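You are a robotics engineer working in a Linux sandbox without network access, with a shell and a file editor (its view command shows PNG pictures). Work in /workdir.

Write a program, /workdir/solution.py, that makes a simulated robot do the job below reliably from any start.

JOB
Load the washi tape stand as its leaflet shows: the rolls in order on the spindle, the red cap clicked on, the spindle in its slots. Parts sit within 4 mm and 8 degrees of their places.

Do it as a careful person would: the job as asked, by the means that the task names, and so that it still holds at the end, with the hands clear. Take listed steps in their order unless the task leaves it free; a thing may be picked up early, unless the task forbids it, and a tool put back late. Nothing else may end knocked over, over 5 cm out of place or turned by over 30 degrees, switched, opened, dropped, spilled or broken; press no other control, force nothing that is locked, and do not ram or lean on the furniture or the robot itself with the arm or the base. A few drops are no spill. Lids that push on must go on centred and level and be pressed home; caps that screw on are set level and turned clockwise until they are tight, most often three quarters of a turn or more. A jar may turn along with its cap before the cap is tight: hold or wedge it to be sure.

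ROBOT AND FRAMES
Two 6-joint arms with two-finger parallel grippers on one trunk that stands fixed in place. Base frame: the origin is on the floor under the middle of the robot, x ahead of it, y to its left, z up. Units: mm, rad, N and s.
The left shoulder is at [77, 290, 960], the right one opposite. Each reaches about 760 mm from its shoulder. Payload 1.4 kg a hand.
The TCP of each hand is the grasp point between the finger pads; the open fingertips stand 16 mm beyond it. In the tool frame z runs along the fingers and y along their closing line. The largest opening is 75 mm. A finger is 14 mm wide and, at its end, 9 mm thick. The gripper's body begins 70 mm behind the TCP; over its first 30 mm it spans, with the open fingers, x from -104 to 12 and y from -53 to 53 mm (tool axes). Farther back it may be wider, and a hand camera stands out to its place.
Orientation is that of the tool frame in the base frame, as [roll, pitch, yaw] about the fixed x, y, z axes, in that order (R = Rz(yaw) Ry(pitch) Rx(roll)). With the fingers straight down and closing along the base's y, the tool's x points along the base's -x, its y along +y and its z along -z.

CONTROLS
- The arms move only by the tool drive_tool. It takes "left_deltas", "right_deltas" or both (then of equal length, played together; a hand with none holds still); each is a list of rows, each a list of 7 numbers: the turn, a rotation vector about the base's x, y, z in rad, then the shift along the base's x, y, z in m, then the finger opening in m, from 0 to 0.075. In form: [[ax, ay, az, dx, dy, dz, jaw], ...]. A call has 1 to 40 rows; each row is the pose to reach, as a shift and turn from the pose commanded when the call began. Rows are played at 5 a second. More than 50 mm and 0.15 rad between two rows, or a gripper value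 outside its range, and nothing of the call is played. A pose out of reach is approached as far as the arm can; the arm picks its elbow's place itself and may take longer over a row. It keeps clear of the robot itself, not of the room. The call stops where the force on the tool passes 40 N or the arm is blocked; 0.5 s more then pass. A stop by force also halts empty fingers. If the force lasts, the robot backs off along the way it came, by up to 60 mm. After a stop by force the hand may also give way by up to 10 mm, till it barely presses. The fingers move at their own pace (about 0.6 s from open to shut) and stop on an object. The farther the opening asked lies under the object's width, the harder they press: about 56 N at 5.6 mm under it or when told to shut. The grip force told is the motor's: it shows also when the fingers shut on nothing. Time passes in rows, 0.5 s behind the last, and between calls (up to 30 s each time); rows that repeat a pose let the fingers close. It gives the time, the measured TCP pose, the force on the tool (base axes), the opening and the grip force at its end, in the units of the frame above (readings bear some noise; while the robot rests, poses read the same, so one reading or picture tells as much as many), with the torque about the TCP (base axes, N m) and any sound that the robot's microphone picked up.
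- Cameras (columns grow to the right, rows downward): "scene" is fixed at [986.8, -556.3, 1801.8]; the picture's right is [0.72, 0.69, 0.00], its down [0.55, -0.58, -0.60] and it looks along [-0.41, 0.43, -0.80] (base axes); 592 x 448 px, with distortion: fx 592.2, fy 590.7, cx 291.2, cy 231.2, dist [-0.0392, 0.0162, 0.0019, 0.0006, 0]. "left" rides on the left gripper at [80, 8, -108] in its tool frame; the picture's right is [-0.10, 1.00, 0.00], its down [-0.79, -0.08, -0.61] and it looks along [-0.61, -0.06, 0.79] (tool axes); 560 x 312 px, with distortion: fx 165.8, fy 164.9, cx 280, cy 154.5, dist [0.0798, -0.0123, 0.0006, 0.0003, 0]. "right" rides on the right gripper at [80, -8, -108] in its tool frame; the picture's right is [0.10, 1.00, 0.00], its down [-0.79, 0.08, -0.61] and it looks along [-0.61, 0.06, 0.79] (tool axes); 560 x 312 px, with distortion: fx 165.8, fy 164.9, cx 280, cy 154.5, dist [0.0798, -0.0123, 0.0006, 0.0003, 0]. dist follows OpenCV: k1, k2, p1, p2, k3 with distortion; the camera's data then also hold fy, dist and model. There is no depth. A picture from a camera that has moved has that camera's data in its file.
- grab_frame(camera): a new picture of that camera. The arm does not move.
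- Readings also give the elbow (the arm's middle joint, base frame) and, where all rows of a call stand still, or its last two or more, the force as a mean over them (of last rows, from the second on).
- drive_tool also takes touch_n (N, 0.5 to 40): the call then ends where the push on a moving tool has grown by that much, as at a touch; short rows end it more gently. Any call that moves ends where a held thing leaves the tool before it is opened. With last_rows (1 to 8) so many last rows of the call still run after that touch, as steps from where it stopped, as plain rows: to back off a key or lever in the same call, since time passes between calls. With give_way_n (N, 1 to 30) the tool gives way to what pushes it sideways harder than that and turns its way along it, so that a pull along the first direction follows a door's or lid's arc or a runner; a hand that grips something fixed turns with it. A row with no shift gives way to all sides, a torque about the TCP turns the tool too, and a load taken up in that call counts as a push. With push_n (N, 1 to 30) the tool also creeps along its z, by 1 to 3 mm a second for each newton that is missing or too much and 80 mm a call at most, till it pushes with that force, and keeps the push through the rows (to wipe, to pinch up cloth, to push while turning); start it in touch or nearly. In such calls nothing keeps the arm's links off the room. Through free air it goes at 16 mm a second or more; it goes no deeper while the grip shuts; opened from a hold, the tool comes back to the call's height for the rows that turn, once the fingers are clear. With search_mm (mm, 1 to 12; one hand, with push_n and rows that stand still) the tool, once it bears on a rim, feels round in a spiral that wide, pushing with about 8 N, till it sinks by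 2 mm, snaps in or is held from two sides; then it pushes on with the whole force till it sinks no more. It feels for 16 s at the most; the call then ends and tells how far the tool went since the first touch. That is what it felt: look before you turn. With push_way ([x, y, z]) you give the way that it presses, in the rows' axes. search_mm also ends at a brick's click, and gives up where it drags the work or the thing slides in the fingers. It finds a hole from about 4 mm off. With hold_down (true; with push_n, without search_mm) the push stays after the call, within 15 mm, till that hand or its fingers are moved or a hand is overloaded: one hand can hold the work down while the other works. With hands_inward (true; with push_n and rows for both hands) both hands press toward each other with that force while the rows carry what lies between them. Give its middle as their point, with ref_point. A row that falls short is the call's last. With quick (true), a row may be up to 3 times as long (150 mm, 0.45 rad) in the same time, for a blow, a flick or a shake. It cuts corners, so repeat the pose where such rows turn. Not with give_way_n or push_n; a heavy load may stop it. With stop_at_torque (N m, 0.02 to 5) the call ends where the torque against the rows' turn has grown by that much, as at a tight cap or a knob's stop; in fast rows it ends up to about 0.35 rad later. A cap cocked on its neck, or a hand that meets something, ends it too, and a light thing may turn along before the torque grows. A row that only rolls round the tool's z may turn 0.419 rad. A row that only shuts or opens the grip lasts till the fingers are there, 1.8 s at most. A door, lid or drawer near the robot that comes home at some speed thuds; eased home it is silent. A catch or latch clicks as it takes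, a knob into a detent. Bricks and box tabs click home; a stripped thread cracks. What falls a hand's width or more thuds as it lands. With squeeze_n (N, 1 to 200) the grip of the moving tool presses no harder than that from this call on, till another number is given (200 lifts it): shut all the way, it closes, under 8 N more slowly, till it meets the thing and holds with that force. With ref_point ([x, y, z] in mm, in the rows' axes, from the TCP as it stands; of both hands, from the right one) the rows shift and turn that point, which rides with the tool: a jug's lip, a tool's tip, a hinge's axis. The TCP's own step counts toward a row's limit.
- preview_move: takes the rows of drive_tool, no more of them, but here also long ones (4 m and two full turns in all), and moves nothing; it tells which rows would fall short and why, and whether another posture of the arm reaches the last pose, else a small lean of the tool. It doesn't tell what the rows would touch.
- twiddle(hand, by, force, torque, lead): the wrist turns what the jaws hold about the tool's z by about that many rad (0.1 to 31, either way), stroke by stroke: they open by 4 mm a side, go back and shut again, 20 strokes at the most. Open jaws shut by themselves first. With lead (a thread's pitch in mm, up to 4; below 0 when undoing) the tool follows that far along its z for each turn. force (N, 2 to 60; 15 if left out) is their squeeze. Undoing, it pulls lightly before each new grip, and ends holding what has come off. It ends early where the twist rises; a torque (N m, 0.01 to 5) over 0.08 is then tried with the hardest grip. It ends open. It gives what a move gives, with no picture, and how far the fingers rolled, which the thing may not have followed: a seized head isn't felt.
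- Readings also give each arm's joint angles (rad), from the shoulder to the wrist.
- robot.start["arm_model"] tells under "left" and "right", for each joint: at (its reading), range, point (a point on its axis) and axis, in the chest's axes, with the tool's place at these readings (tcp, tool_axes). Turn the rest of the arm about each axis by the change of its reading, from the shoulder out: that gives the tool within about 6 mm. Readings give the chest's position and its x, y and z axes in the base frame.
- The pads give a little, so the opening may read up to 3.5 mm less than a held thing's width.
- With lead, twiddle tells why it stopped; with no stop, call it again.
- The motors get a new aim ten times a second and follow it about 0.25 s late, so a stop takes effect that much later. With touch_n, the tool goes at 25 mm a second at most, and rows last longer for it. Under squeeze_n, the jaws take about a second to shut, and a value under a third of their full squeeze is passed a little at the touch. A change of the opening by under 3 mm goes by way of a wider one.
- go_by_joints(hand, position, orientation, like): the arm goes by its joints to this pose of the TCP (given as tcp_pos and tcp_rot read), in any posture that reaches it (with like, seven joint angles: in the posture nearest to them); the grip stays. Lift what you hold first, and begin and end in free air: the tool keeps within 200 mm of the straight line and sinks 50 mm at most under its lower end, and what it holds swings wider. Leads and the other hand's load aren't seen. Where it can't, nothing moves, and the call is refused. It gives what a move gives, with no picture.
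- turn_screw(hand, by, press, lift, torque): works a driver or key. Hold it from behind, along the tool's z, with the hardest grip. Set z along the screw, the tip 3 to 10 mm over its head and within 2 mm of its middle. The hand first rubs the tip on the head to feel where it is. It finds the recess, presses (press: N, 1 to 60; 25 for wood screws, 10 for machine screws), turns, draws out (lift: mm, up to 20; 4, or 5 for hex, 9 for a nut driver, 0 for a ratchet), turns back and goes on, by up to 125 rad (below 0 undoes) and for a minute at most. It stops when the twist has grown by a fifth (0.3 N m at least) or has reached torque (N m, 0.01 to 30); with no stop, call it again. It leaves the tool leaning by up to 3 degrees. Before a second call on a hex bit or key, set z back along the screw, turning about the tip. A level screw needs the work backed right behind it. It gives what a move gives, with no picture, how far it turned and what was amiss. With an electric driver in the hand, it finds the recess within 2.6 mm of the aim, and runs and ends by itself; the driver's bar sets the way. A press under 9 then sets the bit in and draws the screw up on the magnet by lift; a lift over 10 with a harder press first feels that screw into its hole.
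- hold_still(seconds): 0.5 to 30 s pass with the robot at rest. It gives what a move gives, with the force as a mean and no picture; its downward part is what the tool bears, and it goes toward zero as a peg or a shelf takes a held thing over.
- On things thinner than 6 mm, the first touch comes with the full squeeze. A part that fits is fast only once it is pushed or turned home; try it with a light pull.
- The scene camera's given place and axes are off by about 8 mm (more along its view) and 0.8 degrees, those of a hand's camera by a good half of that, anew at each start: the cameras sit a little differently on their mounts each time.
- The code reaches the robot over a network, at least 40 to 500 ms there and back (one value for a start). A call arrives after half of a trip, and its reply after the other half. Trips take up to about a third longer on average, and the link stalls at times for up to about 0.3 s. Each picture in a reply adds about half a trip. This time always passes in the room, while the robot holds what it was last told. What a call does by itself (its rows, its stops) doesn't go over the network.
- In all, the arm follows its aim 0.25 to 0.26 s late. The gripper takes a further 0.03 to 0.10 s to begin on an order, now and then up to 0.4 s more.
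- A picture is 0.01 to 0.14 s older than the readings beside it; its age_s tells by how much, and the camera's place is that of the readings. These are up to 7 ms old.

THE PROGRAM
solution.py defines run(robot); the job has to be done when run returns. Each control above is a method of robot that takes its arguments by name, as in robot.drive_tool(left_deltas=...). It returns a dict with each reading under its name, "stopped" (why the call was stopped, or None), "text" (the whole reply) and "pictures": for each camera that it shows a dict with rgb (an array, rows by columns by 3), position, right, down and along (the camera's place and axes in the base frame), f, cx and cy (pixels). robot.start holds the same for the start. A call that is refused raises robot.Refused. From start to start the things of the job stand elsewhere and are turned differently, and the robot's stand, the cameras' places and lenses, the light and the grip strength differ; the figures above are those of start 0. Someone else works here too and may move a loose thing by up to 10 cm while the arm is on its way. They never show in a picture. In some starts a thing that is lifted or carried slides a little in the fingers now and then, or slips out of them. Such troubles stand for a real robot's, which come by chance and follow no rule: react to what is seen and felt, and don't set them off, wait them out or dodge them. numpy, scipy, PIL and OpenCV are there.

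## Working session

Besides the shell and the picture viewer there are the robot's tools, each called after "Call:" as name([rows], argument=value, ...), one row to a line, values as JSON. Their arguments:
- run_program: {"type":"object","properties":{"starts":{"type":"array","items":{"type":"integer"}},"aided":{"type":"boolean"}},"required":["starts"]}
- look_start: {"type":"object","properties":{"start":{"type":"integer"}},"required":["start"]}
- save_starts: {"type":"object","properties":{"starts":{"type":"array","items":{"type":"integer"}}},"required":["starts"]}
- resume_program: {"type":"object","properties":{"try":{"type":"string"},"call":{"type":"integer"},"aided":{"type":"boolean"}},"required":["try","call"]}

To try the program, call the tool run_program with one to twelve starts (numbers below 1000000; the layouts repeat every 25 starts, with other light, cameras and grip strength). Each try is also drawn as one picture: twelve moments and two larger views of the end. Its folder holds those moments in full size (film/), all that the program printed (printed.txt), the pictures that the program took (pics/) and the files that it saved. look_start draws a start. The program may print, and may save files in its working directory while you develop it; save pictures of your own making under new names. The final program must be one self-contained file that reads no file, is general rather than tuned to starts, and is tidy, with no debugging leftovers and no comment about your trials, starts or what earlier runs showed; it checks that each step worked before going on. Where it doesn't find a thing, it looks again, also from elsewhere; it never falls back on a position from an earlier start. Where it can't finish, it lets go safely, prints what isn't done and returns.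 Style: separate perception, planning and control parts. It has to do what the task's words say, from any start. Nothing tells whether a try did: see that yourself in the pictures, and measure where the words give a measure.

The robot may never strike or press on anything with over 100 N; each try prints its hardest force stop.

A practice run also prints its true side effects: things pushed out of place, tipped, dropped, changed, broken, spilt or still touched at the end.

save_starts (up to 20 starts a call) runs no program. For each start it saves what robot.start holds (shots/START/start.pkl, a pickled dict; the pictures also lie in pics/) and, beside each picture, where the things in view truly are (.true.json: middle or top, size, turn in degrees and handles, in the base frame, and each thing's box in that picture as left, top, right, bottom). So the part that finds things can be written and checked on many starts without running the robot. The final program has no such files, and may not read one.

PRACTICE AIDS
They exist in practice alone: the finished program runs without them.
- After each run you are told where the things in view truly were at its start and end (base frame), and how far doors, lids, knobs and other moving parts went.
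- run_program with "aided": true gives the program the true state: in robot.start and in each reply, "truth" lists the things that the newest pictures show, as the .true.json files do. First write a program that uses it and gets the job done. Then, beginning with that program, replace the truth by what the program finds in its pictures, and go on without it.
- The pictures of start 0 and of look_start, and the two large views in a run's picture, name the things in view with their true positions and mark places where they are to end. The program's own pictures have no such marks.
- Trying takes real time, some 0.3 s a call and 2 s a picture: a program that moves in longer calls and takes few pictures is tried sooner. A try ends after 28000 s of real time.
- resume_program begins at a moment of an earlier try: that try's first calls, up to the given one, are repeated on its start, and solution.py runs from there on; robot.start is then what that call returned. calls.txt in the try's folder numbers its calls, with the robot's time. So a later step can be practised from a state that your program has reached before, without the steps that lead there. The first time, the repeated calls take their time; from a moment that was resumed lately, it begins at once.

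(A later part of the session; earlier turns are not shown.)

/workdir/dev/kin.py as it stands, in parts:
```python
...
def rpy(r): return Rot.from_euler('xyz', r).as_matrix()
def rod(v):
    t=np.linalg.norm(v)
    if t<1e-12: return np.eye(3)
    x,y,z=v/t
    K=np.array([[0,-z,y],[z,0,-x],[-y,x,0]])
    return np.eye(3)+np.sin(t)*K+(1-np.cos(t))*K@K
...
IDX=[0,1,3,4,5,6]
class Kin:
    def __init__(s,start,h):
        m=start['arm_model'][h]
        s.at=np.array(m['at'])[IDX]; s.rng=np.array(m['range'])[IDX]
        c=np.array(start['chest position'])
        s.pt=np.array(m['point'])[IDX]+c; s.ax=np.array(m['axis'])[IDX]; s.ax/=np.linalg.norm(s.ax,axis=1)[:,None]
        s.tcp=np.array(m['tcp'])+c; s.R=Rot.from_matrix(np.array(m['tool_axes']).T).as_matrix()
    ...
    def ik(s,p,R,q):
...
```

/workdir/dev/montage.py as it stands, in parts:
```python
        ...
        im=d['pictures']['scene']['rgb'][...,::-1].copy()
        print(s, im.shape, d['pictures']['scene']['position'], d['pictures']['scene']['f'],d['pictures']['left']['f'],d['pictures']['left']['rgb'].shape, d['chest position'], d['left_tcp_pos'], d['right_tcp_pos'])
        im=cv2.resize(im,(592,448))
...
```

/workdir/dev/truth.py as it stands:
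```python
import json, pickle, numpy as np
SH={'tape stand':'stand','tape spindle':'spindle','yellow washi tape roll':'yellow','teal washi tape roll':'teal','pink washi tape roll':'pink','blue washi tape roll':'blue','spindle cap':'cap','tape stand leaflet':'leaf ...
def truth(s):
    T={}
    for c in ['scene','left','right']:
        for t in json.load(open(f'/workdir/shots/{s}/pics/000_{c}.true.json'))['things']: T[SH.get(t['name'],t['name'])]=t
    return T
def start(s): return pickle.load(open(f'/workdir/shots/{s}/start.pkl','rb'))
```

Call:
run_program(starts=[0], aided=true)

```text
start 0: the program ran to its end; ended at 95 s after 109 calls; force stops 0; side effects: none; picture: runs/005_start0/film.png
truly, at the start (base frame, mm): tape stand middle [509.0, -90.0, 761.0], turned 178.0 degrees; tape spindle middle [476.0, 54.0, 783.0], turned 178.0 degrees; yellow washi tape roll middle [597.0, 11.0, 737.0], turned -17.0 degrees; teal washi tape roll middle [689.0, -110.0, 742.0], turned 11.0 degrees; pink washi tape roll middle [342.0, 104.0, 737.0], turned -126.0 degrees; blue washi tape roll middle [374.0, -152.0, 740.0], turned 57.0 degrees; spindle cap middle [367.0, -20.0, 739.0], turned 53.0 degrees; tape stand leaflet middle [588.0, 284.0, 863.0], turned -11.0 degrees
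truly, at the end (base frame, mm): tape stand middle [509.0, -90.0, 761.0], turned 178.0 degrees; tape spindle middle [476.0, 54.0, 783.0], turned 178.0 degrees; yellow washi tape roll middle [597.0, 11.0, 737.0], turned -17.0 degrees; teal washi tape roll middle [689.0, -110.0, 742.0], turned 11.0 degrees; pink washi tape roll middle [342.0, 104.0, 737.0], turned -126.0 degrees; blue washi tape roll middle [374.0, -152.0, 740.0], turned 57.0 degrees; spindle cap middle [367.0, -20.0, 739.0], turned 53.0 degrees; tape stand leaflet middle [588.0, 284.0, 863.0], turned -11.0 degrees
0.07] F [1.1, 0.4, -0.7] w 74.9 None []
fine right t 75.2 err [ 0.4 -1.5 -3. ] [0.04 0.2  0.05] F [-0.5, 0.1, -0.6] w 74.9 None []
fine right t 76.0 err [ 0.8 -2.2 -2.5] [0.17 0.07 0.11] F [-0.5, -1.0, -1.4] w 74.9 None []
fine right t 76.8 err [ 1.1 -2.8 -2. ] [ 0.31 -0.06  0.18] F [-0.4, -0.8, -0.3] w 74.9 None []
fine right t 77.5 err [ 0.6 -2.3 -1.9] [ 0.44 -0.19  0.24] F [-1.2, -2.0, -1.0] w 74.9 None []
fine right t 78.3 err [ 0.7 -3.1 -1.5] [ 0.52 -0.22  0.25] F [-1.4, -1.3, -0.2] w 74.9 None []
fine right t 79.1 err [ 0.6 -2.7 -0.8] [ 0.65 -0.35  0.31] F [-1.4, -1.7, -0.9] w 74.9 None []
fine right t 79.9 err [-0.7 -2.  -0.4] [ 0.53 -0.23  0.31] F [-3.1, -1.8, -1.8] w 74.9 None []
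fine right t 80.7 err [-0.8 -2.5  0.6] [ 0.62 -0.18  0.29] F [-2.7, -1.2, -1.5] w 74.9 None []
fine right t 81.5 err [-0.7 -2.7  1.3] [ 0.76 -0.31  0.36] F [-3.5, -1.9, -0.5] w 74.9 None []
fine right t 82.2 err [-1.8 -1.4  0.5] [ 0.37 -0.4   0.44] F [-3.2, -2.3, -0.7] w 74.9 None []
fine right t 83.0 err [-1.7 -1.9  1. ] [ 0.43 -0.57  0.45] F [-3.3, -3.0, -1.7] w 74.9 None []
fine right t 83.8 err [-1.2 -2.   0.6] [ 0.39 -0.4   0.39] F [-2.5, -2.4, -1.3] w 74.9 None []
fine right t 84.5 err [-1.7 -1.6  0.8] [ 0.46 -0.49  0.43] F [-2.7, -2.1, -1.1] w 74.9 None []
fine right t 85.3 err [-1.3 -2.3  1.2] [ 0.54 -0.52  0.49] F [-3.7, -2.9, -0.6] w 74.9 None []
fine right t 86.1 err [-1.7 -2.6  0. ] [ 0.54 -0.38  0.55] F [-2.8, -2.0, 0.2] w 74.9 None []
fine right t 86.9 err [-1.9 -3.  -0.3] [ 0.62 -0.4   0.49] F [-2.8, -2.6, -1.6] w 74.9 None []
fine right t 87.8 err [-1.4 -2.9 -0.1] [ 0.69 -0.49  0.53] F [-1.9, -2.8, -0.9] w 74.9 None []
fine right t 88.6 err [-1.2 -1.8  0.8] [ 0.58 -0.36  0.53] F [-1.9, -2.2, 0.4] w 74.9 None []
fine right t 89.4 err [-0.9 -2.3  1.4] [ 0.72 -0.47  0.54] F [-2.3, -1.6, -0.6] w 74.9 None []
fine right t 90.2 err [-2.3 -1.7  1.1] [ 0.48 -0.6   0.69] F [-3.4, -2.3, -0.7] w 74.9 None []
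fine right t 91.0 err [-2.6 -2.1  1.2] [ 0.47 -0.54  0.61] F [-2.9, -3.1, -0.7] w 74.9 None []
fine right t 91.7 err [-1.7 -1.9  0.8] [ 0.47 -0.4   0.55] F [-2.8, -1.8, -1.0] w 74.9 None []
fine right t 92.5 err [-1.8 -2.1  1. ] [ 0.56 -0.41  0.62] F [-2.4, -2.8, -0.4] w 74.9 None []
fine right t 93.3 err [-1.6 -2.5  1. ] [ 0.65 -0.42  0.68] F [-2.7, -1.3, 0.1] w 74.9 None []
fine right t 94.0 err [-1.5 -1.6  1.2] [ 0.74 -0.22  0.39] F [-2.9, -2.3, -1.6] w 74.9 None []
fine right t 94.8 err [-1.4 -2.5  1.6] [ 0.84 -0.23  0.27] F [-2.5, -3.3, -0.8] w 74.9 None []
```

```bash
cd /workdir/dev; python3 -c "
from kin import *; from truth import *
import cv2
np.set_printoptions(suppress=True,linewidth=150)
st=start(0); K=Kin(st,'right'); L=pickle.load(open('../runs/005_start0/log.pkl','rb'))
q0=None; ims=[]
for tag,cmd,o in L:
    if o.get('pictures'):
        for c,p in o['pictures'].items():
            if c!='scene': ims.append(p['rgb'][...,::-1])
    if not tag.startswith('fine'): continue
    q=np.array(o['right_joint angles'])[IDX]
    qm,_=K.ik(np.array(o['right_tcp_pos']),rpy(o['right_tcp_rot']),q)
    qc,e=K.ik(*cmd['right'],q)
    if q0 is None: q0=qc
    print('%4.0f'%(1000*(qc-q0)[0]),(1000*(q-q0)).round(0).astype(int),'lag',(1000*(qc-q)).round(0).astype(int))
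print(len(ims))
ims=[cv2.putText(i.copy(),str(k),(5,20),0,0.7,(0,255,255),2) for k,i in enumerate(ims)]
ims.append(0*ims[0])
cv2.imwrite('z.png',np.vstack([np.hstack(ims[k:k+3]) for k in range(0,18,3)]))
" | awk 'NR%2==1'
```

```text
   0 [ -1  15 -17  21   5   6] lag [  1 -15  17 -21  -5  -6]
   3 [  1  15 -13  15   5   7] lag [  2 -12  10 -12  -2  -4]
   9 [  3  15 -13  15   7   7] lag [ 6 -6  4 -6  2  2]
  15 [  6  15 -13  15   7   7] lag [ 9  0 -2  0  8  8]
  21 [ 10  17 -13  15   7   9] lag [11  4 -8  6 14 12]
  27 [ 22  17 -13  15  19  18] lag [  5  10 -14  12   8   9]
  33 [ 27  17 -13  15  21  23] lag [  6  16 -20  18  12  10]
  33 [ 27  19 -15  19  21  25] lag [  6  14 -18  14  12   8]
  27 [ 26  19 -17  22  19  25] lag [  1   8 -10   5   8   2]
  21 [ 22  19 -17  22  19  25] lag [-1  2 -4 -1  2 -4]
  15 [ 20  19 -17  22  18  23] lag [-5 -4  2 -7 -3 -8]
   9 [ 13  19 -17  21  16  19] lag [ -4 -10   8 -12  -7 -10]
   3 [ 10  19 -17  21  12  14] lag [ -7 -16  14 -18  -9 -11]
  -3 [  1  17 -13  12   5   9] lag [ -4 -20  16 -15  -8 -12]
  -9 [-4 17 -6  8  0  6] lag [ -5 -26  15 -17  -9 -15]
 -15 [-9 15 -6  7 -2  0] lag [ -6 -30  21 -22 -13 -15]
 -21 [-16   5   6  -7 -14 -14] lag [ -5 -26  15 -14  -7  -7]
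 -27 [-23   2   6  -7 -21 -19] lag [ -4 -29  21 -20  -6  -8]
 -33 [-29  -5   9 -12 -26 -24] lag [ -4 -28  24 -21  -7  -9]
 -39 [-34 -14  20 -16 -30 -28] lag [ -5 -25  19 -23  -9 -11]
 -45 [-39 -25  32 -30 -31 -35] lag [ -6 -20  13 -15 -14 -10]
 -45 [-41 -26  35 -37 -37 -36] lag [ -4 -19  10  -8  -8  -9]
 -39 [-41 -25  35 -39 -37 -36] lag [  2 -14   4   0  -2  -3]
 -33 [-37 -25  35 -39 -37 -35] lag [ 4 -8 -2  6  4  2]
 -27 [-36 -25  35 -37 -35 -35] lag [ 9 -2 -8 10  8  8]
 -21 [-30 -25  35 -37 -33 -29] lag [  9   4 -14  16  12   8]
 -15 [-27 -25  34 -35 -30 -26] lag [ 12  10 -19  20  15  11]
  -9 [-18 -23  28 -23 -23 -17] lag [  9  14 -19  14  14   8]
  -3 [ -6 -18  25 -19 -12 -12] lag [  3  15 -22  16   9   9]
   3 [ -2 -12  18 -12  -5  -7] lag [  5  15 -21  15   8  10]
   9 [ 3 -9 14 -9 -2 -3] lag [  6  18 -23  18  11  12]
  15 [ 8 -4 13 -5  2  2] lag [  7  19 -28  20  13  13]
  21 [13  5  0  5  7  9] lag [  8  16 -21  16  14  12]
  27 [24  5  0  8 18 14] lag [  3  22 -27  19   9  13]
  33 [ 27  15 -10  17  21  19] lag [  6  18 -23  16  12  14]
  39 [ 31  17 -12  21  23  23] lag [  8  22 -27  18  16  16]
  45 [ 36  26 -22  29  30  39] lag [  9  19 -23  16  15   6]
```

View /workdir/dev/z.png

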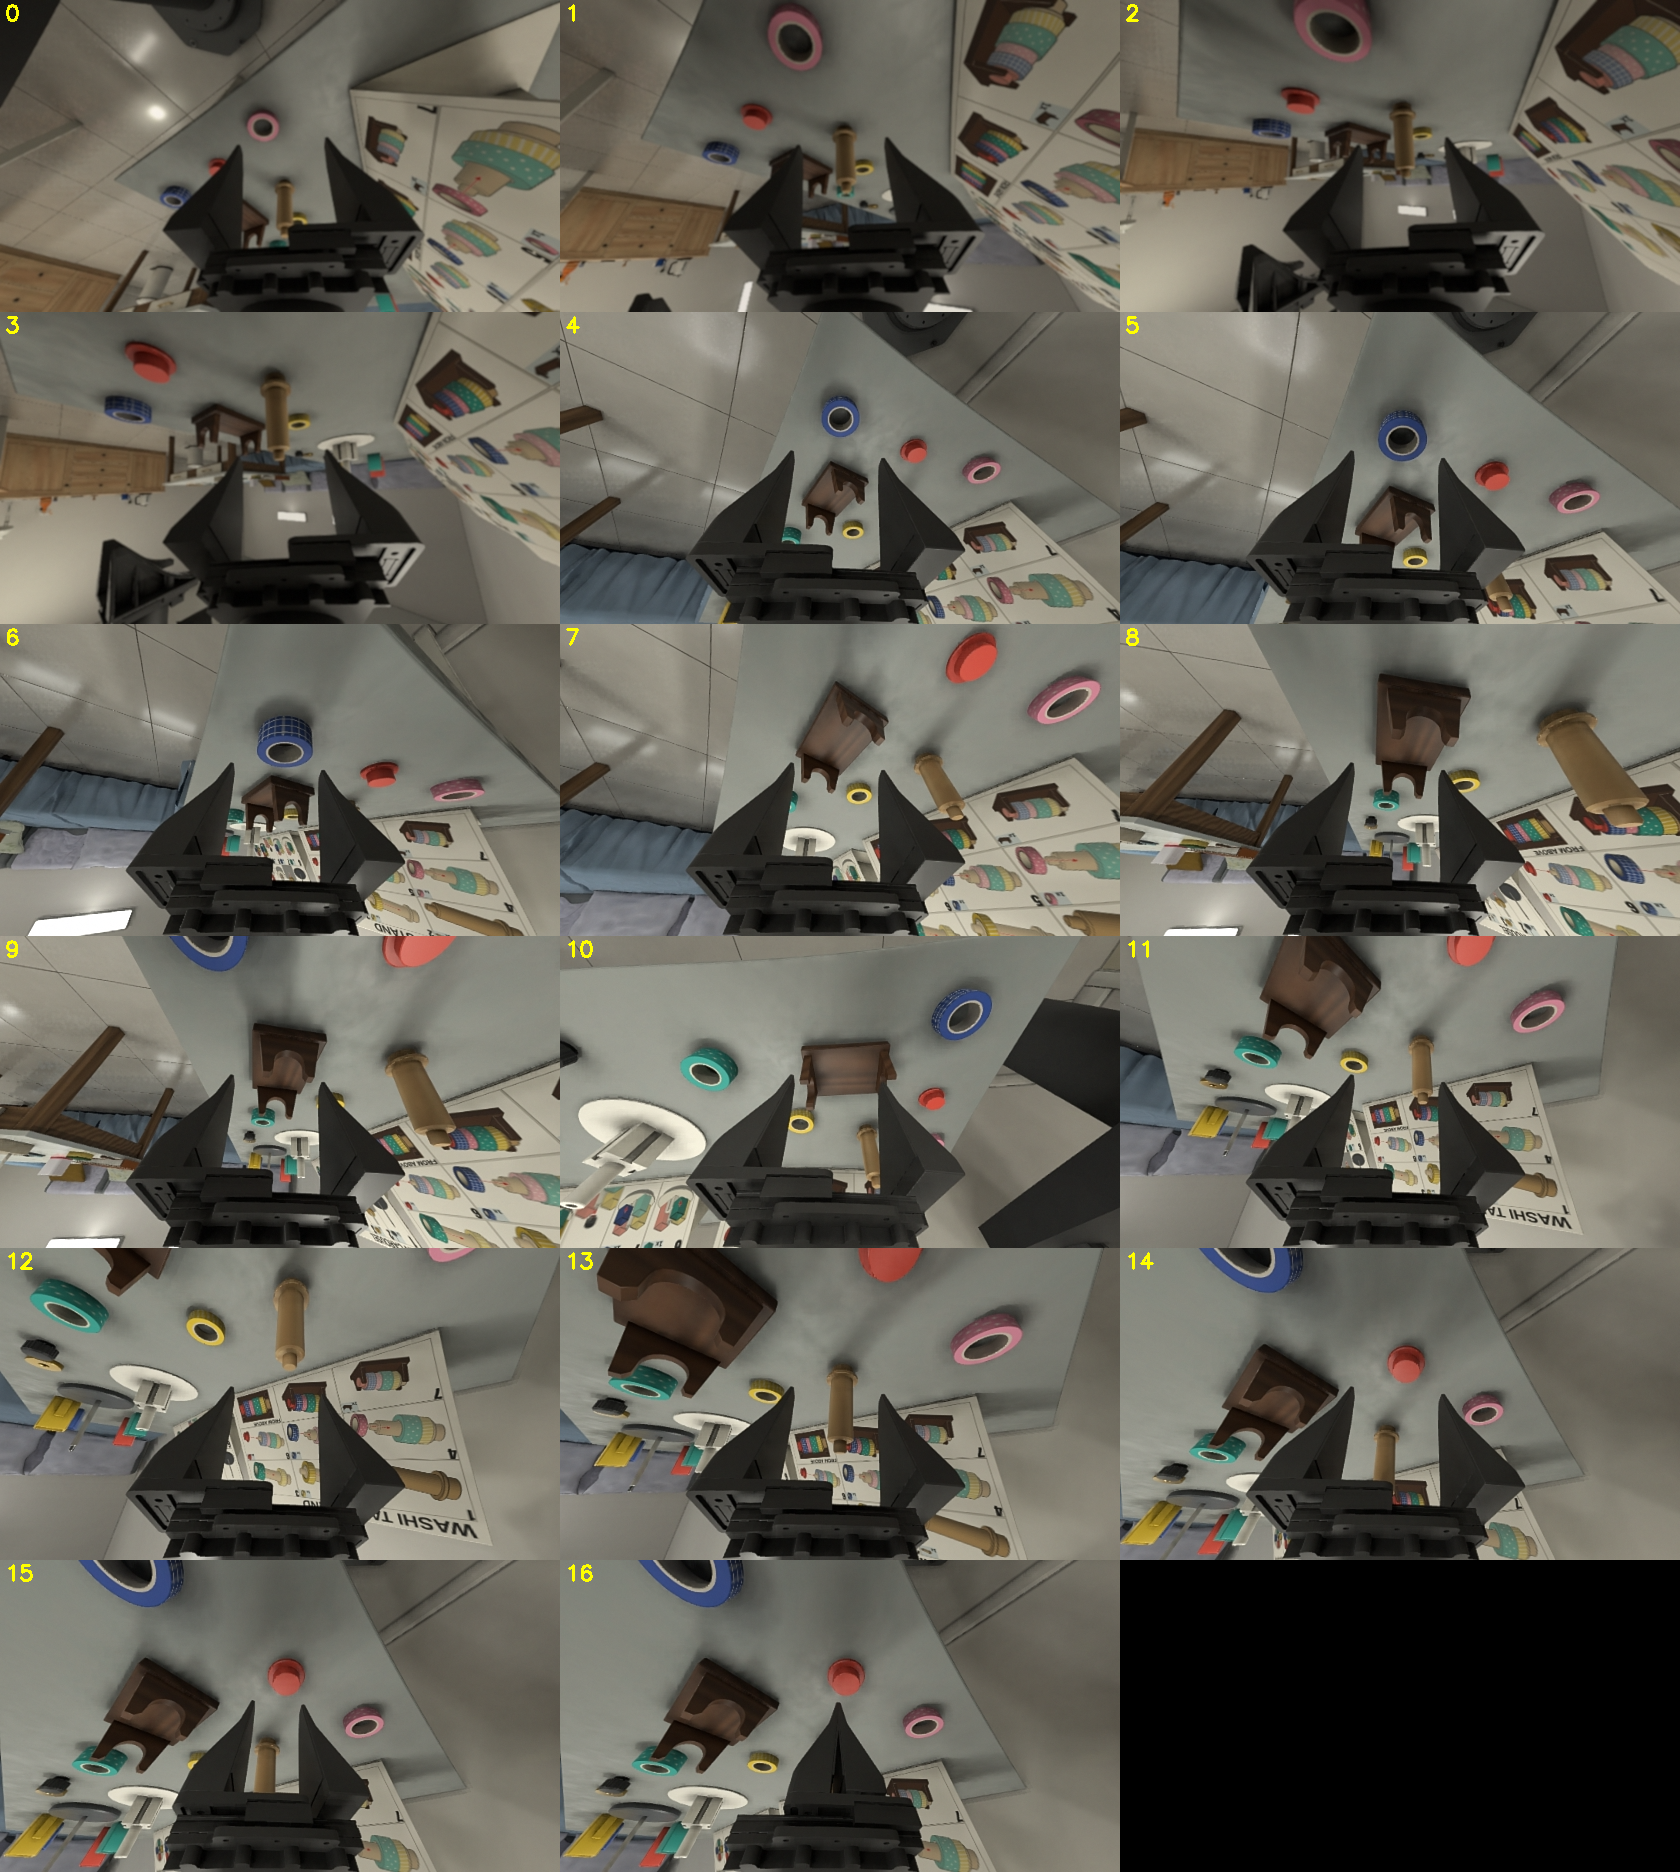

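```bash
cd /workdir/dev; python3 -c "
from kin import *; from truth import *
import cv2
L=pickle.load(open('../runs/005_start0/log.pkl','rb'))
ims=[p['rgb'][...,::-1] for tag,cmd,o in L for c,p in o.get('pictures',{}).items() if c!='scene']
def crop(k,x,y,w,h,s): return cv2.resize(np.clip(cv2.flip(ims[k][y:y+h,x:x+w],-1)*1.4,0,255).astype(np.uint8),None,fx=s,fy=s,interpolation=cv2.INTER_CUBIC)
a=crop(8,400,70,150,150,5); b=crop(13,20,0,210,150,5)
c=crop(8,230,40,140,140,5); d=crop(10,220,80,130,100,7); e=crop(7,360,0,38,140,5)
cv2.imwrite('z.png',np.vstack([np.hstack([a,b]),np.hstack([c,d,e])]))
"
```

```text
(no output)
```

View /workdir/dev/z.png

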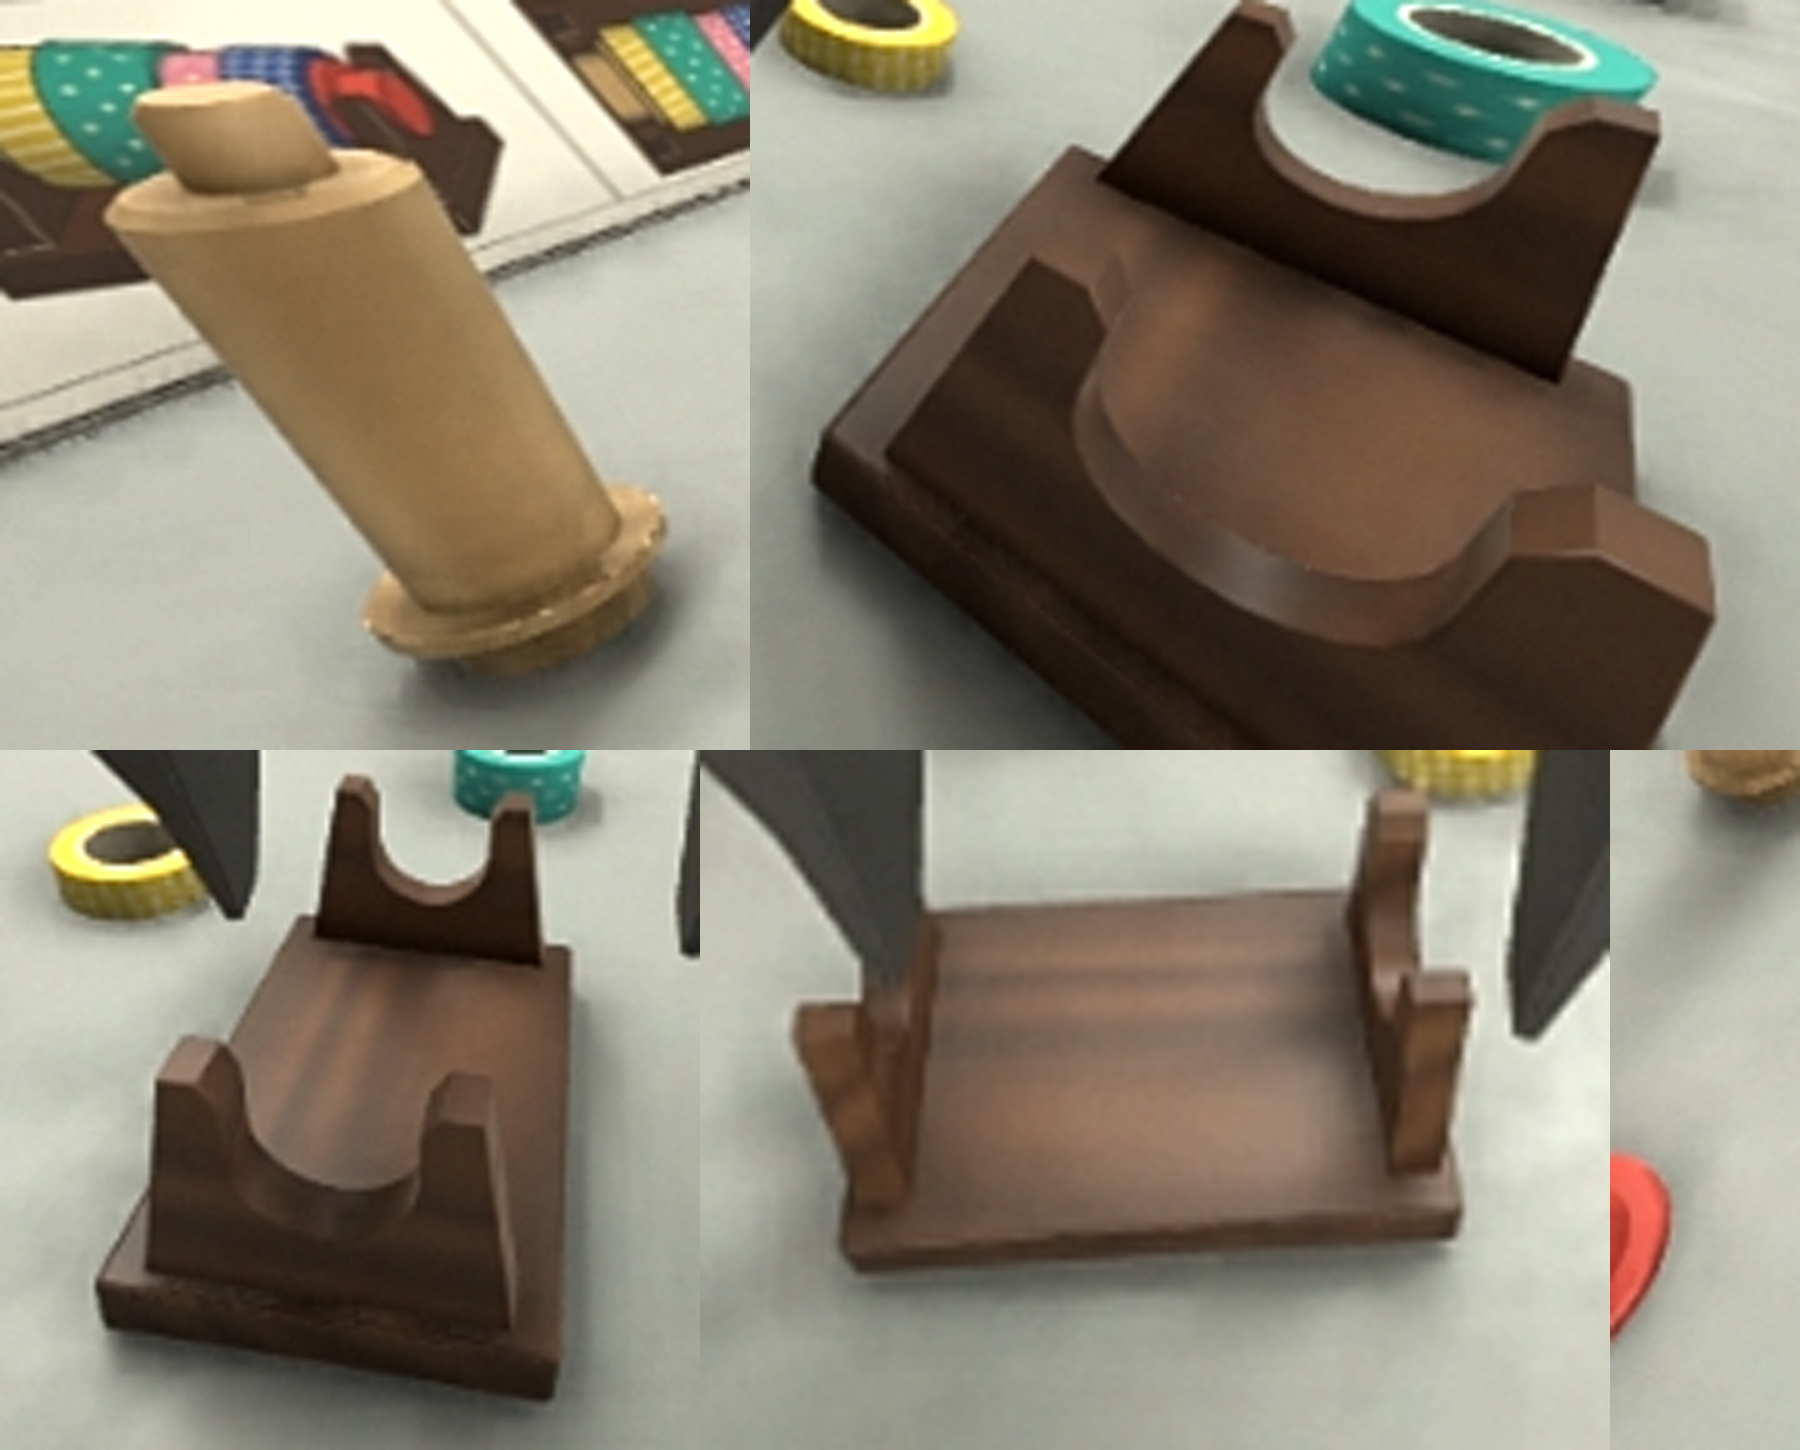

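```bash
cd /workdir/dev
cat > calib0.py <<'E'
# offline calibration: generic edge fit with free shape parameters
import numpy as np, cv2, pickle
from kin import *
from scipy.ndimage import map_coordinates
class Cam:
    def __init__(s,pic):
        s.img=pic['rgb'].astype(np.float32); s.c=np.array(pic['position'],float)
        s.R=Rot.from_matrix(np.column_stack([pic['right'],pic['down'],pic['along']])).as_matrix()
        s.f=np.array([pic['f'],pic['fy']]); s.pp=np.array([pic['cx'],pic['cy']]); s.k=np.array(pic['dist'],float)
        s.c0=s.c.copy(); s.R0=s.R.copy()
    def proj(s,X):
        P=(X-s.c)@s.R; z=np.maximum(P[...,2],1e-3); x=P[...,0]/z; y=P[...,1]/z
        r=x*x+y*y; ok=r<4.5; r=np.minimum(r,4.5); k=s.k; g=1+r*(k[0]+r*(k[1]+r*k[4]))
        u=np.stack([x*g+2*k[2]*x*y+k[3]*(r+2*x*x), y*g+k[2]*(r+2*y*y)+2*k[3]*x*y],-1)*s.f+s.pp
        return u
def lathe_edges(prof,eye,n=48):
    prof=np.array(prof,float); X=[];T=[];ID=[]
    a=np.arange(n)*2*np.pi/n; ca,sa=np.cos(a),np.sin(a)
    for i,(r,z) in enumerate(prof):
        if r<=0: continue
        X.append(np.c_[r*ca,r*sa,z+0*a]); T.append(np.c_[-sa,ca,0*a]); ID+=[i]*n
    D=np.hypot(*eye[:2]); b=np.arctan2(eye[1],eye[0])
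    for i in range(len(prof)-1):
        (r0,z0),(r1,z1)=prof[i],prof[i+1]
        if abs(r0-r1)<1e-6+0.05 and z1>z0+2 and r0>0:
            m=max(2,int(round((z1-z0)/3-0.3))); 
            m={0:3}.get(0,3) if z1-z0<14 else (6 if z1-z0<40 else 24)
            t=(np.arange(m)+.5)/m
            for sg in(-1,1):
                ph=b+sg*np.arccos(min(1,r0/D))
                X.append(np.c_[r0*np.cos(ph)+0*t,r0*np.sin(ph)+0*t,z0+t*(z1-z0)]); T.append(np.tile([0,0,1.],(m,1))); ID+=[100+i]*m
    return np.vstack(X),np.vstack(T),np.array(ID)
def inpoly(poly,x,y):
    poly=np.array(poly,float); ins=np.zeros(x.shape,bool)
    for (x0,y0),(x1,y1) in zip(poly,np.roll(poly,-1,0)):
        if y0!=y1: ins^=((y0>y)!=(y1>y))&(x<(x1-x0)*(y-y0)/(y1-y0)+x0)
    return ins
def profile(name,g):
    if name=='spindle':
        return [(0,0),(g['jr'],0),(g['jr'],g['f0']),(g['fr'],g['f0']),(g['fr'],g['f1']),(g['br'],g['f1']),(g['br'],g['b1']),(g['cr'],g['b2']),(g['pr'],g['b2']),(g['pr'],g['p1']),(g['pc'],g['p2']),(0,g['p2'])]
    if name=='cap':
        return [(0,0),(g['cfr'],0),(g['cfr'],g['cf1']),(g['cjr'],g['cf1']),(g['cjr'],g['ch']),(0,g['ch'])]
    R=g[name+'R'];h=g[name+'H']
    return [(g['ri'],0),(R,0),(R,h),(g['rc'],h),(g['ri'],h)]
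def upright(g):
    a=np.linspace(0,np.pi,13)
    half=[(g['ub'],g['bh']),(g['ut'],g['uh']),(g['um'],g['uh']),(g['sr'],g['uc'])]
    return half+[(g['sr']*np.cos(t),g['sz']-g['sr']*np.sin(t)) for t in a]+[(-y,z) for y,z in half[::-1]]
def stand_edges(g):
    segs=[]
    L,W,H=g['bl'],g['bw'],g['bh']
    cs=[(L,W),(-L,W),(-L,-W),(L,-W)]
    for i in range(4):
        p,q=cs[i],cs[(i+1)%4]
        for z in(0,H): segs.append((p+(z,),q+(z,),14))
        segs.append((p+(0,),p+(H,),2))
    U=upright(g)
    for sg in(-1,1):
        for x in(g['x0'],g['x1']):
            for i in range(len(U)):
                n=8 if i in(0,len(U)-2,len(U)-1) else 1
                segs.append(((sg*x,)+U[i],(sg*x,)+U[(i+1)%len(U)],n))
        for i in(1,2,-2,-3): segs.append(((sg*g['x0'],)+U[i],(sg*g['x1'],)+U[i],2))
    X=[];T=[]
    for p,q,n in segs:
        p=np.array(p,float);q=np.array(q,float)
        for t in (np.arange(n)+.5)/n: X.append(p+t*(q-p)); T.append((q-p)/np.linalg.norm(q-p))
    return np.array(X),np.array(T),np.zeros(len(X),int)
def inside(name,g,P):
    if name=='stand':
        x,y,z=np.abs(P[...,0]),P[...,1],P[...,2]
        return ((x<g['bl'])&(abs(y)<g['bw'])&(z<g['bh'])&(z>0))|((x>g['x0'])&(x<g['x1'])&inpoly(upright(g),y,z))
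    return inpoly(profile(name,g),np.hypot(P[...,0],P[...,1]),P[...,2])
def edges(name,g,eye):
    return stand_edges(g) if name=='stand' else lathe_edges(profile(name,g),eye)
STEP=np.r_[np.arange(0.4,4,.4),np.arange(4,130,2.)]
def visible(name,g,X,eye):
    d=eye-X; d/=np.linalg.norm(d,axis=1)[:,None]
    return ~inside(name,g,X[:,None]+STEP[None,:,None]*d[:,None]).any(1)
def measure(cam,u,n,L):
    s=np.arange(-L-1.5,L+1.51,.25); t=np.c_[-n[:,1],n[:,0]]
    pr=0
    for o in(-.7,0,.7):
        P=(u[:,None]+s[None,:,None]*n[:,None]+o*t[:,None]).astype(np.float32)
        pr=pr+cv2.remap(cam.img,P[...,0],P[...,1],cv2.INTER_CUBIC)/3
    G=np.linalg.norm(pr[:,4:]-pr[:,:-4],axis=2); s=s[2:-2]
    pk=(G[:,1:-1]>=G[:,:-2])&(G[:,1:-1]>G[:,2:])
    sc=np.where(pk,G[:,1:-1]*np.exp(-.5*(s[1:-1]/(L*.6))**2),0); j=sc.argmax(1)+1; i=np.arange(len(u))
    a,b,c=G[i,j-1],G[i,j],G[i,j+1]
    d=s[j]+.25*.5*(a-c)/np.minimum(a-2*b+c,-1e-6)
    return d,np.where((sc.max(1)>0)&(abs(d)<L),b,0)
G0=dict(jr=14,f0=13,f1=16,fr=20,br=14,b1=92,cr=12,b2=94,pr=7,p1=106,pc=6,p2=107,cfr=19.5,cf1=3,cjr=14,ch=18,ri=15,rc=17,
 yellowR=23.5,yellowH=15,tealR=25.5,tealH=25,pinkR=22.5,pinkH=15,blueR=24.5,blueH=20,
 bl=58,bw=40,bh=10,ub=33,ut=25,uh=62,um=19,uc=57,sr=15,sz=46,x0=46,x1=55)
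E
cat > calib1.py <<'E'
from calib0 import *; from truth import *
import sys
np.set_printoptions(suppress=True,linewidth=170,precision=2)
L=pickle.load(open('../runs/005_start0/log.pkl','rb'))
cams=[];reads=[];last=None
for tag,cmd,o in L:
    if 'left_tcp_pos' in o: last=o
    for c,p in o.get('pictures',{}).items():
        if c!='scene': cams.append(Cam(p)); cams[-1].name=c; cams[-1].read=last
T=truth(0); names=['spindle','stand','yellow','teal','pink','blue','cap']
pose={n:np.array(T[n]['centre'][:2]+[np.radians(T[n]['yaw']) if n=='stand' else 0]) for n in names}
g=dict(G0)
def world(n,g,cam,ps):
    R=rod(np.array([0,0,ps[2]])); p=np.r_[ps[:2],730]; eye=(cam.c-p)@R
    X,Tn,ID=edges(n,g,eye)
    return X,Tn,ID,eye,R,p
def draw(cam,g,sc=3):
    im=cv2.resize(np.clip(cam.img[...,::-1]*1.3,0,255).astype(np.uint8),None,fx=sc,fy=sc,interpolation=cv2.INTER_CUBIC)
    for n in names:
        X,Tn,ID,eye,R,p=world(n,g,cam,pose[n]); v=visible(n,g,X,eye)
        for u in cam.proj(X[v]@R.T+p):
            if abs(u).max()<2000: cv2.circle(im,tuple(((u+.5)*sc-.5).round().astype(int)),1,(0,255,0),-1)
    return im
if __name__=='__main__':
    cv2.imwrite('z.png',np.vstack([np.hstack([draw(cams[i],g,1) for i in r]) for r in [(1,3,4),(6,7,8),(10,12,14)]]))
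E
python3 calib1.py
```

```text
(no output)
```

View /workdir/dev/z.png

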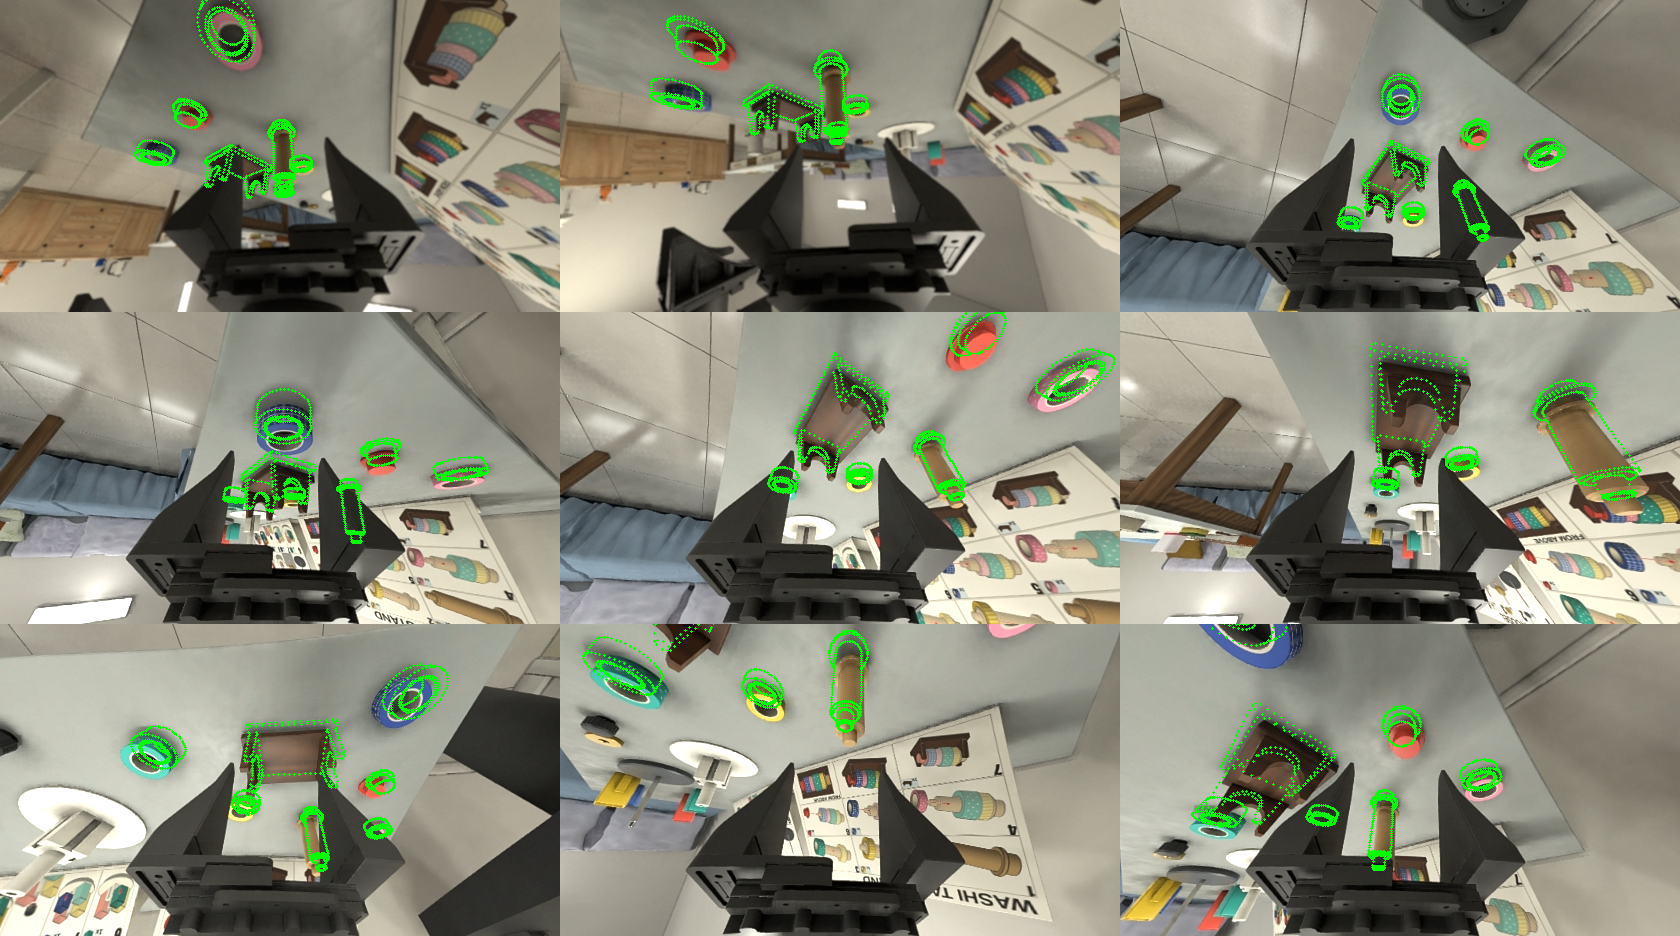

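```bash
cd /workdir/dev; cat > col.py <<'E'
from truth import *
import cv2
np.set_printoptions(suppress=True,linewidth=170,precision=2)
out={}
canvas=np.full((900,900,3),30,np.uint8)
COL=dict(spindle=(100,160,220),stand=(40,70,140),yellow=(0,255,255),teal=(180,180,0),pink=(200,150,255),blue=(255,80,0),cap=(0,0,255))
for s in range(30):
    st=start(s)
    for c in ['scene','left','right']:
        im=st['pictures'][c]['rgb'].astype(np.float32)+4
        l=np.log(im); ch=np.stack([l[...,0]-l[...,1],l[...,1]-l[...,2]],-1)
        v=im.max(2); m=v>np.percentile(v,40); wb=np.median(ch[m],0); ch=ch-wb
        for t in json.load(open(f'/workdir/shots/{s}/pics/000_{c}.true.json'))['things']:
            n=SH.get(t['name'])
            if n not in COL: continue
            x0,y0,x1,y1=t['box']; p=ch[max(y0,0):y1,max(x0,0):x1].reshape(-1,2)
            if len(p)<50: continue
            r=np.linalg.norm(p,axis=1); k=r>0.6*np.percentile(r,92)
            if np.percentile(r,92)<0.2: continue
            out.setdefault((n,c=='scene'),[]).append(np.median(p[k],0))
            for q in p[k][::max(1,k.sum()//25)]: cv2.circle(canvas,(int(450+q[0]*280),int(450-q[1]*280)),1,COL[n],-1)
for k,v in sorted(out.items()):
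    v=np.array(v); h=np.degrees(np.arctan2(v[:,1],v[:,0])); r=np.linalg.norm(v,axis=1)
    print(k,len(v),'hue',np.percentile(h,[0,10,50,90,100]),'sat',np.percentile(r,[0,10,50,90,100]))
cv2.line(canvas,(450,0),(450,900),(90,90,90)); cv2.line(canvas,(0,450),(900,450),(90,90,90))
cv2.imwrite('z.png',cv2.resize(canvas,(700,700),interpolation=cv2.INTER_AREA))
E
python3 col.py
```

```text
Traceback (most recent call last):
  File "/workdir/dev/col.py", line 16, in <module>
    x0,y0,x1,y1=t['box']; p=ch[max(y0,0):y1,max(x0,0):x1].reshape(-1,2)
                ~^^^^^^^
KeyError: 'box'
```

View /workdir/dev/z.png

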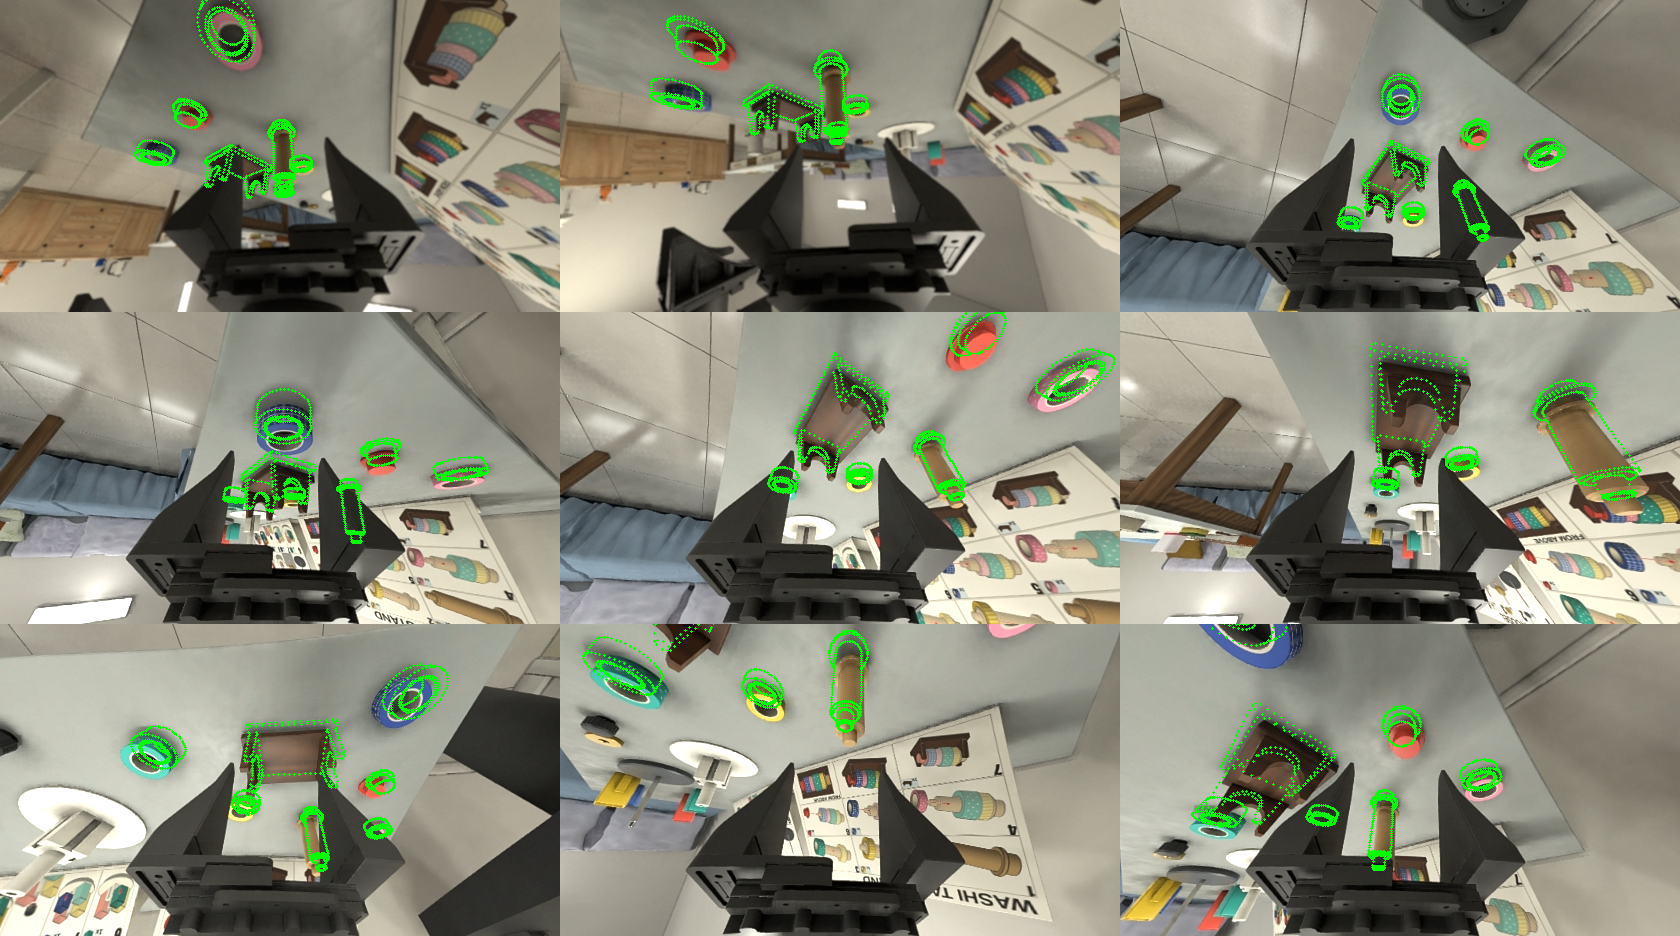

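```bash
cd /workdir/dev; sed -i "s/if n not in COL: continue/if n not in COL or 'box' not in t: continue/" col.py; python3 col.py
```

```text
('blue', False) 54 hue [-117.26 -114.68 -112.89 -110.63   54.83] sat [0.28 0.42 0.49 0.56 0.6 ]
('blue', True) 30 hue [-118.07 -116.75 -114.43 -112.12   59.51] sat [0.31 0.48 0.57 0.63 0.65]
('cap', False) 54 hue [-1.71  2.45  5.81  7.16  8.77] sat [0.5  0.64 0.85 0.9  0.92]
('cap', True) 30 hue [3.   5.59 7.09 8.15 9.88] sat [0.75 0.79 0.92 0.95 1.06]
('pink', False) 56 hue [-27.59 -25.96 -23.6  -20.23  56.69] sat [0.25 0.29 0.34 0.38 0.4 ]
('pink', True) 30 hue [-26.23 -25.06 -23.73 -22.41 -19.74] sat [0.32 0.35 0.37 0.39 0.44]
('spindle', False) 51 hue [56.7  56.85 58.14 59.83 61.54] sat [0.26 0.32 0.34 0.36 0.37]
('spindle', True) 30 hue [56.1  58.12 59.04 59.84 60.09] sat [0.32 0.33 0.35 0.36 0.38]
('stand', False) 59 hue [22.97 27.33 33.09 38.78 42.43] sat [0.16 0.23 0.3  0.39 0.47]
('stand', True) 30 hue [31.   33.57 35.29 37.18 37.95] sat [0.28 0.33 0.35 0.39 0.41]
('teal', False) 53 hue [-179.8   177.29  178.16  179.16  180.  ] sat [0.36 0.71 0.78 0.85 0.94]
('teal', True) 30 hue [176.95 177.95 178.55 179.24 179.39] sat [0.75 0.78 0.85 0.89 0.95]
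('yellow', False) 50 hue [75.65 79.71 80.87 81.96 82.36] sat [0.38 0.55 0.64 0.72 0.93]
('yellow', True) 30 hue [80.   80.91 81.88 82.47 82.85] sat [0.64 0.66 0.75 0.82 0.86]
```

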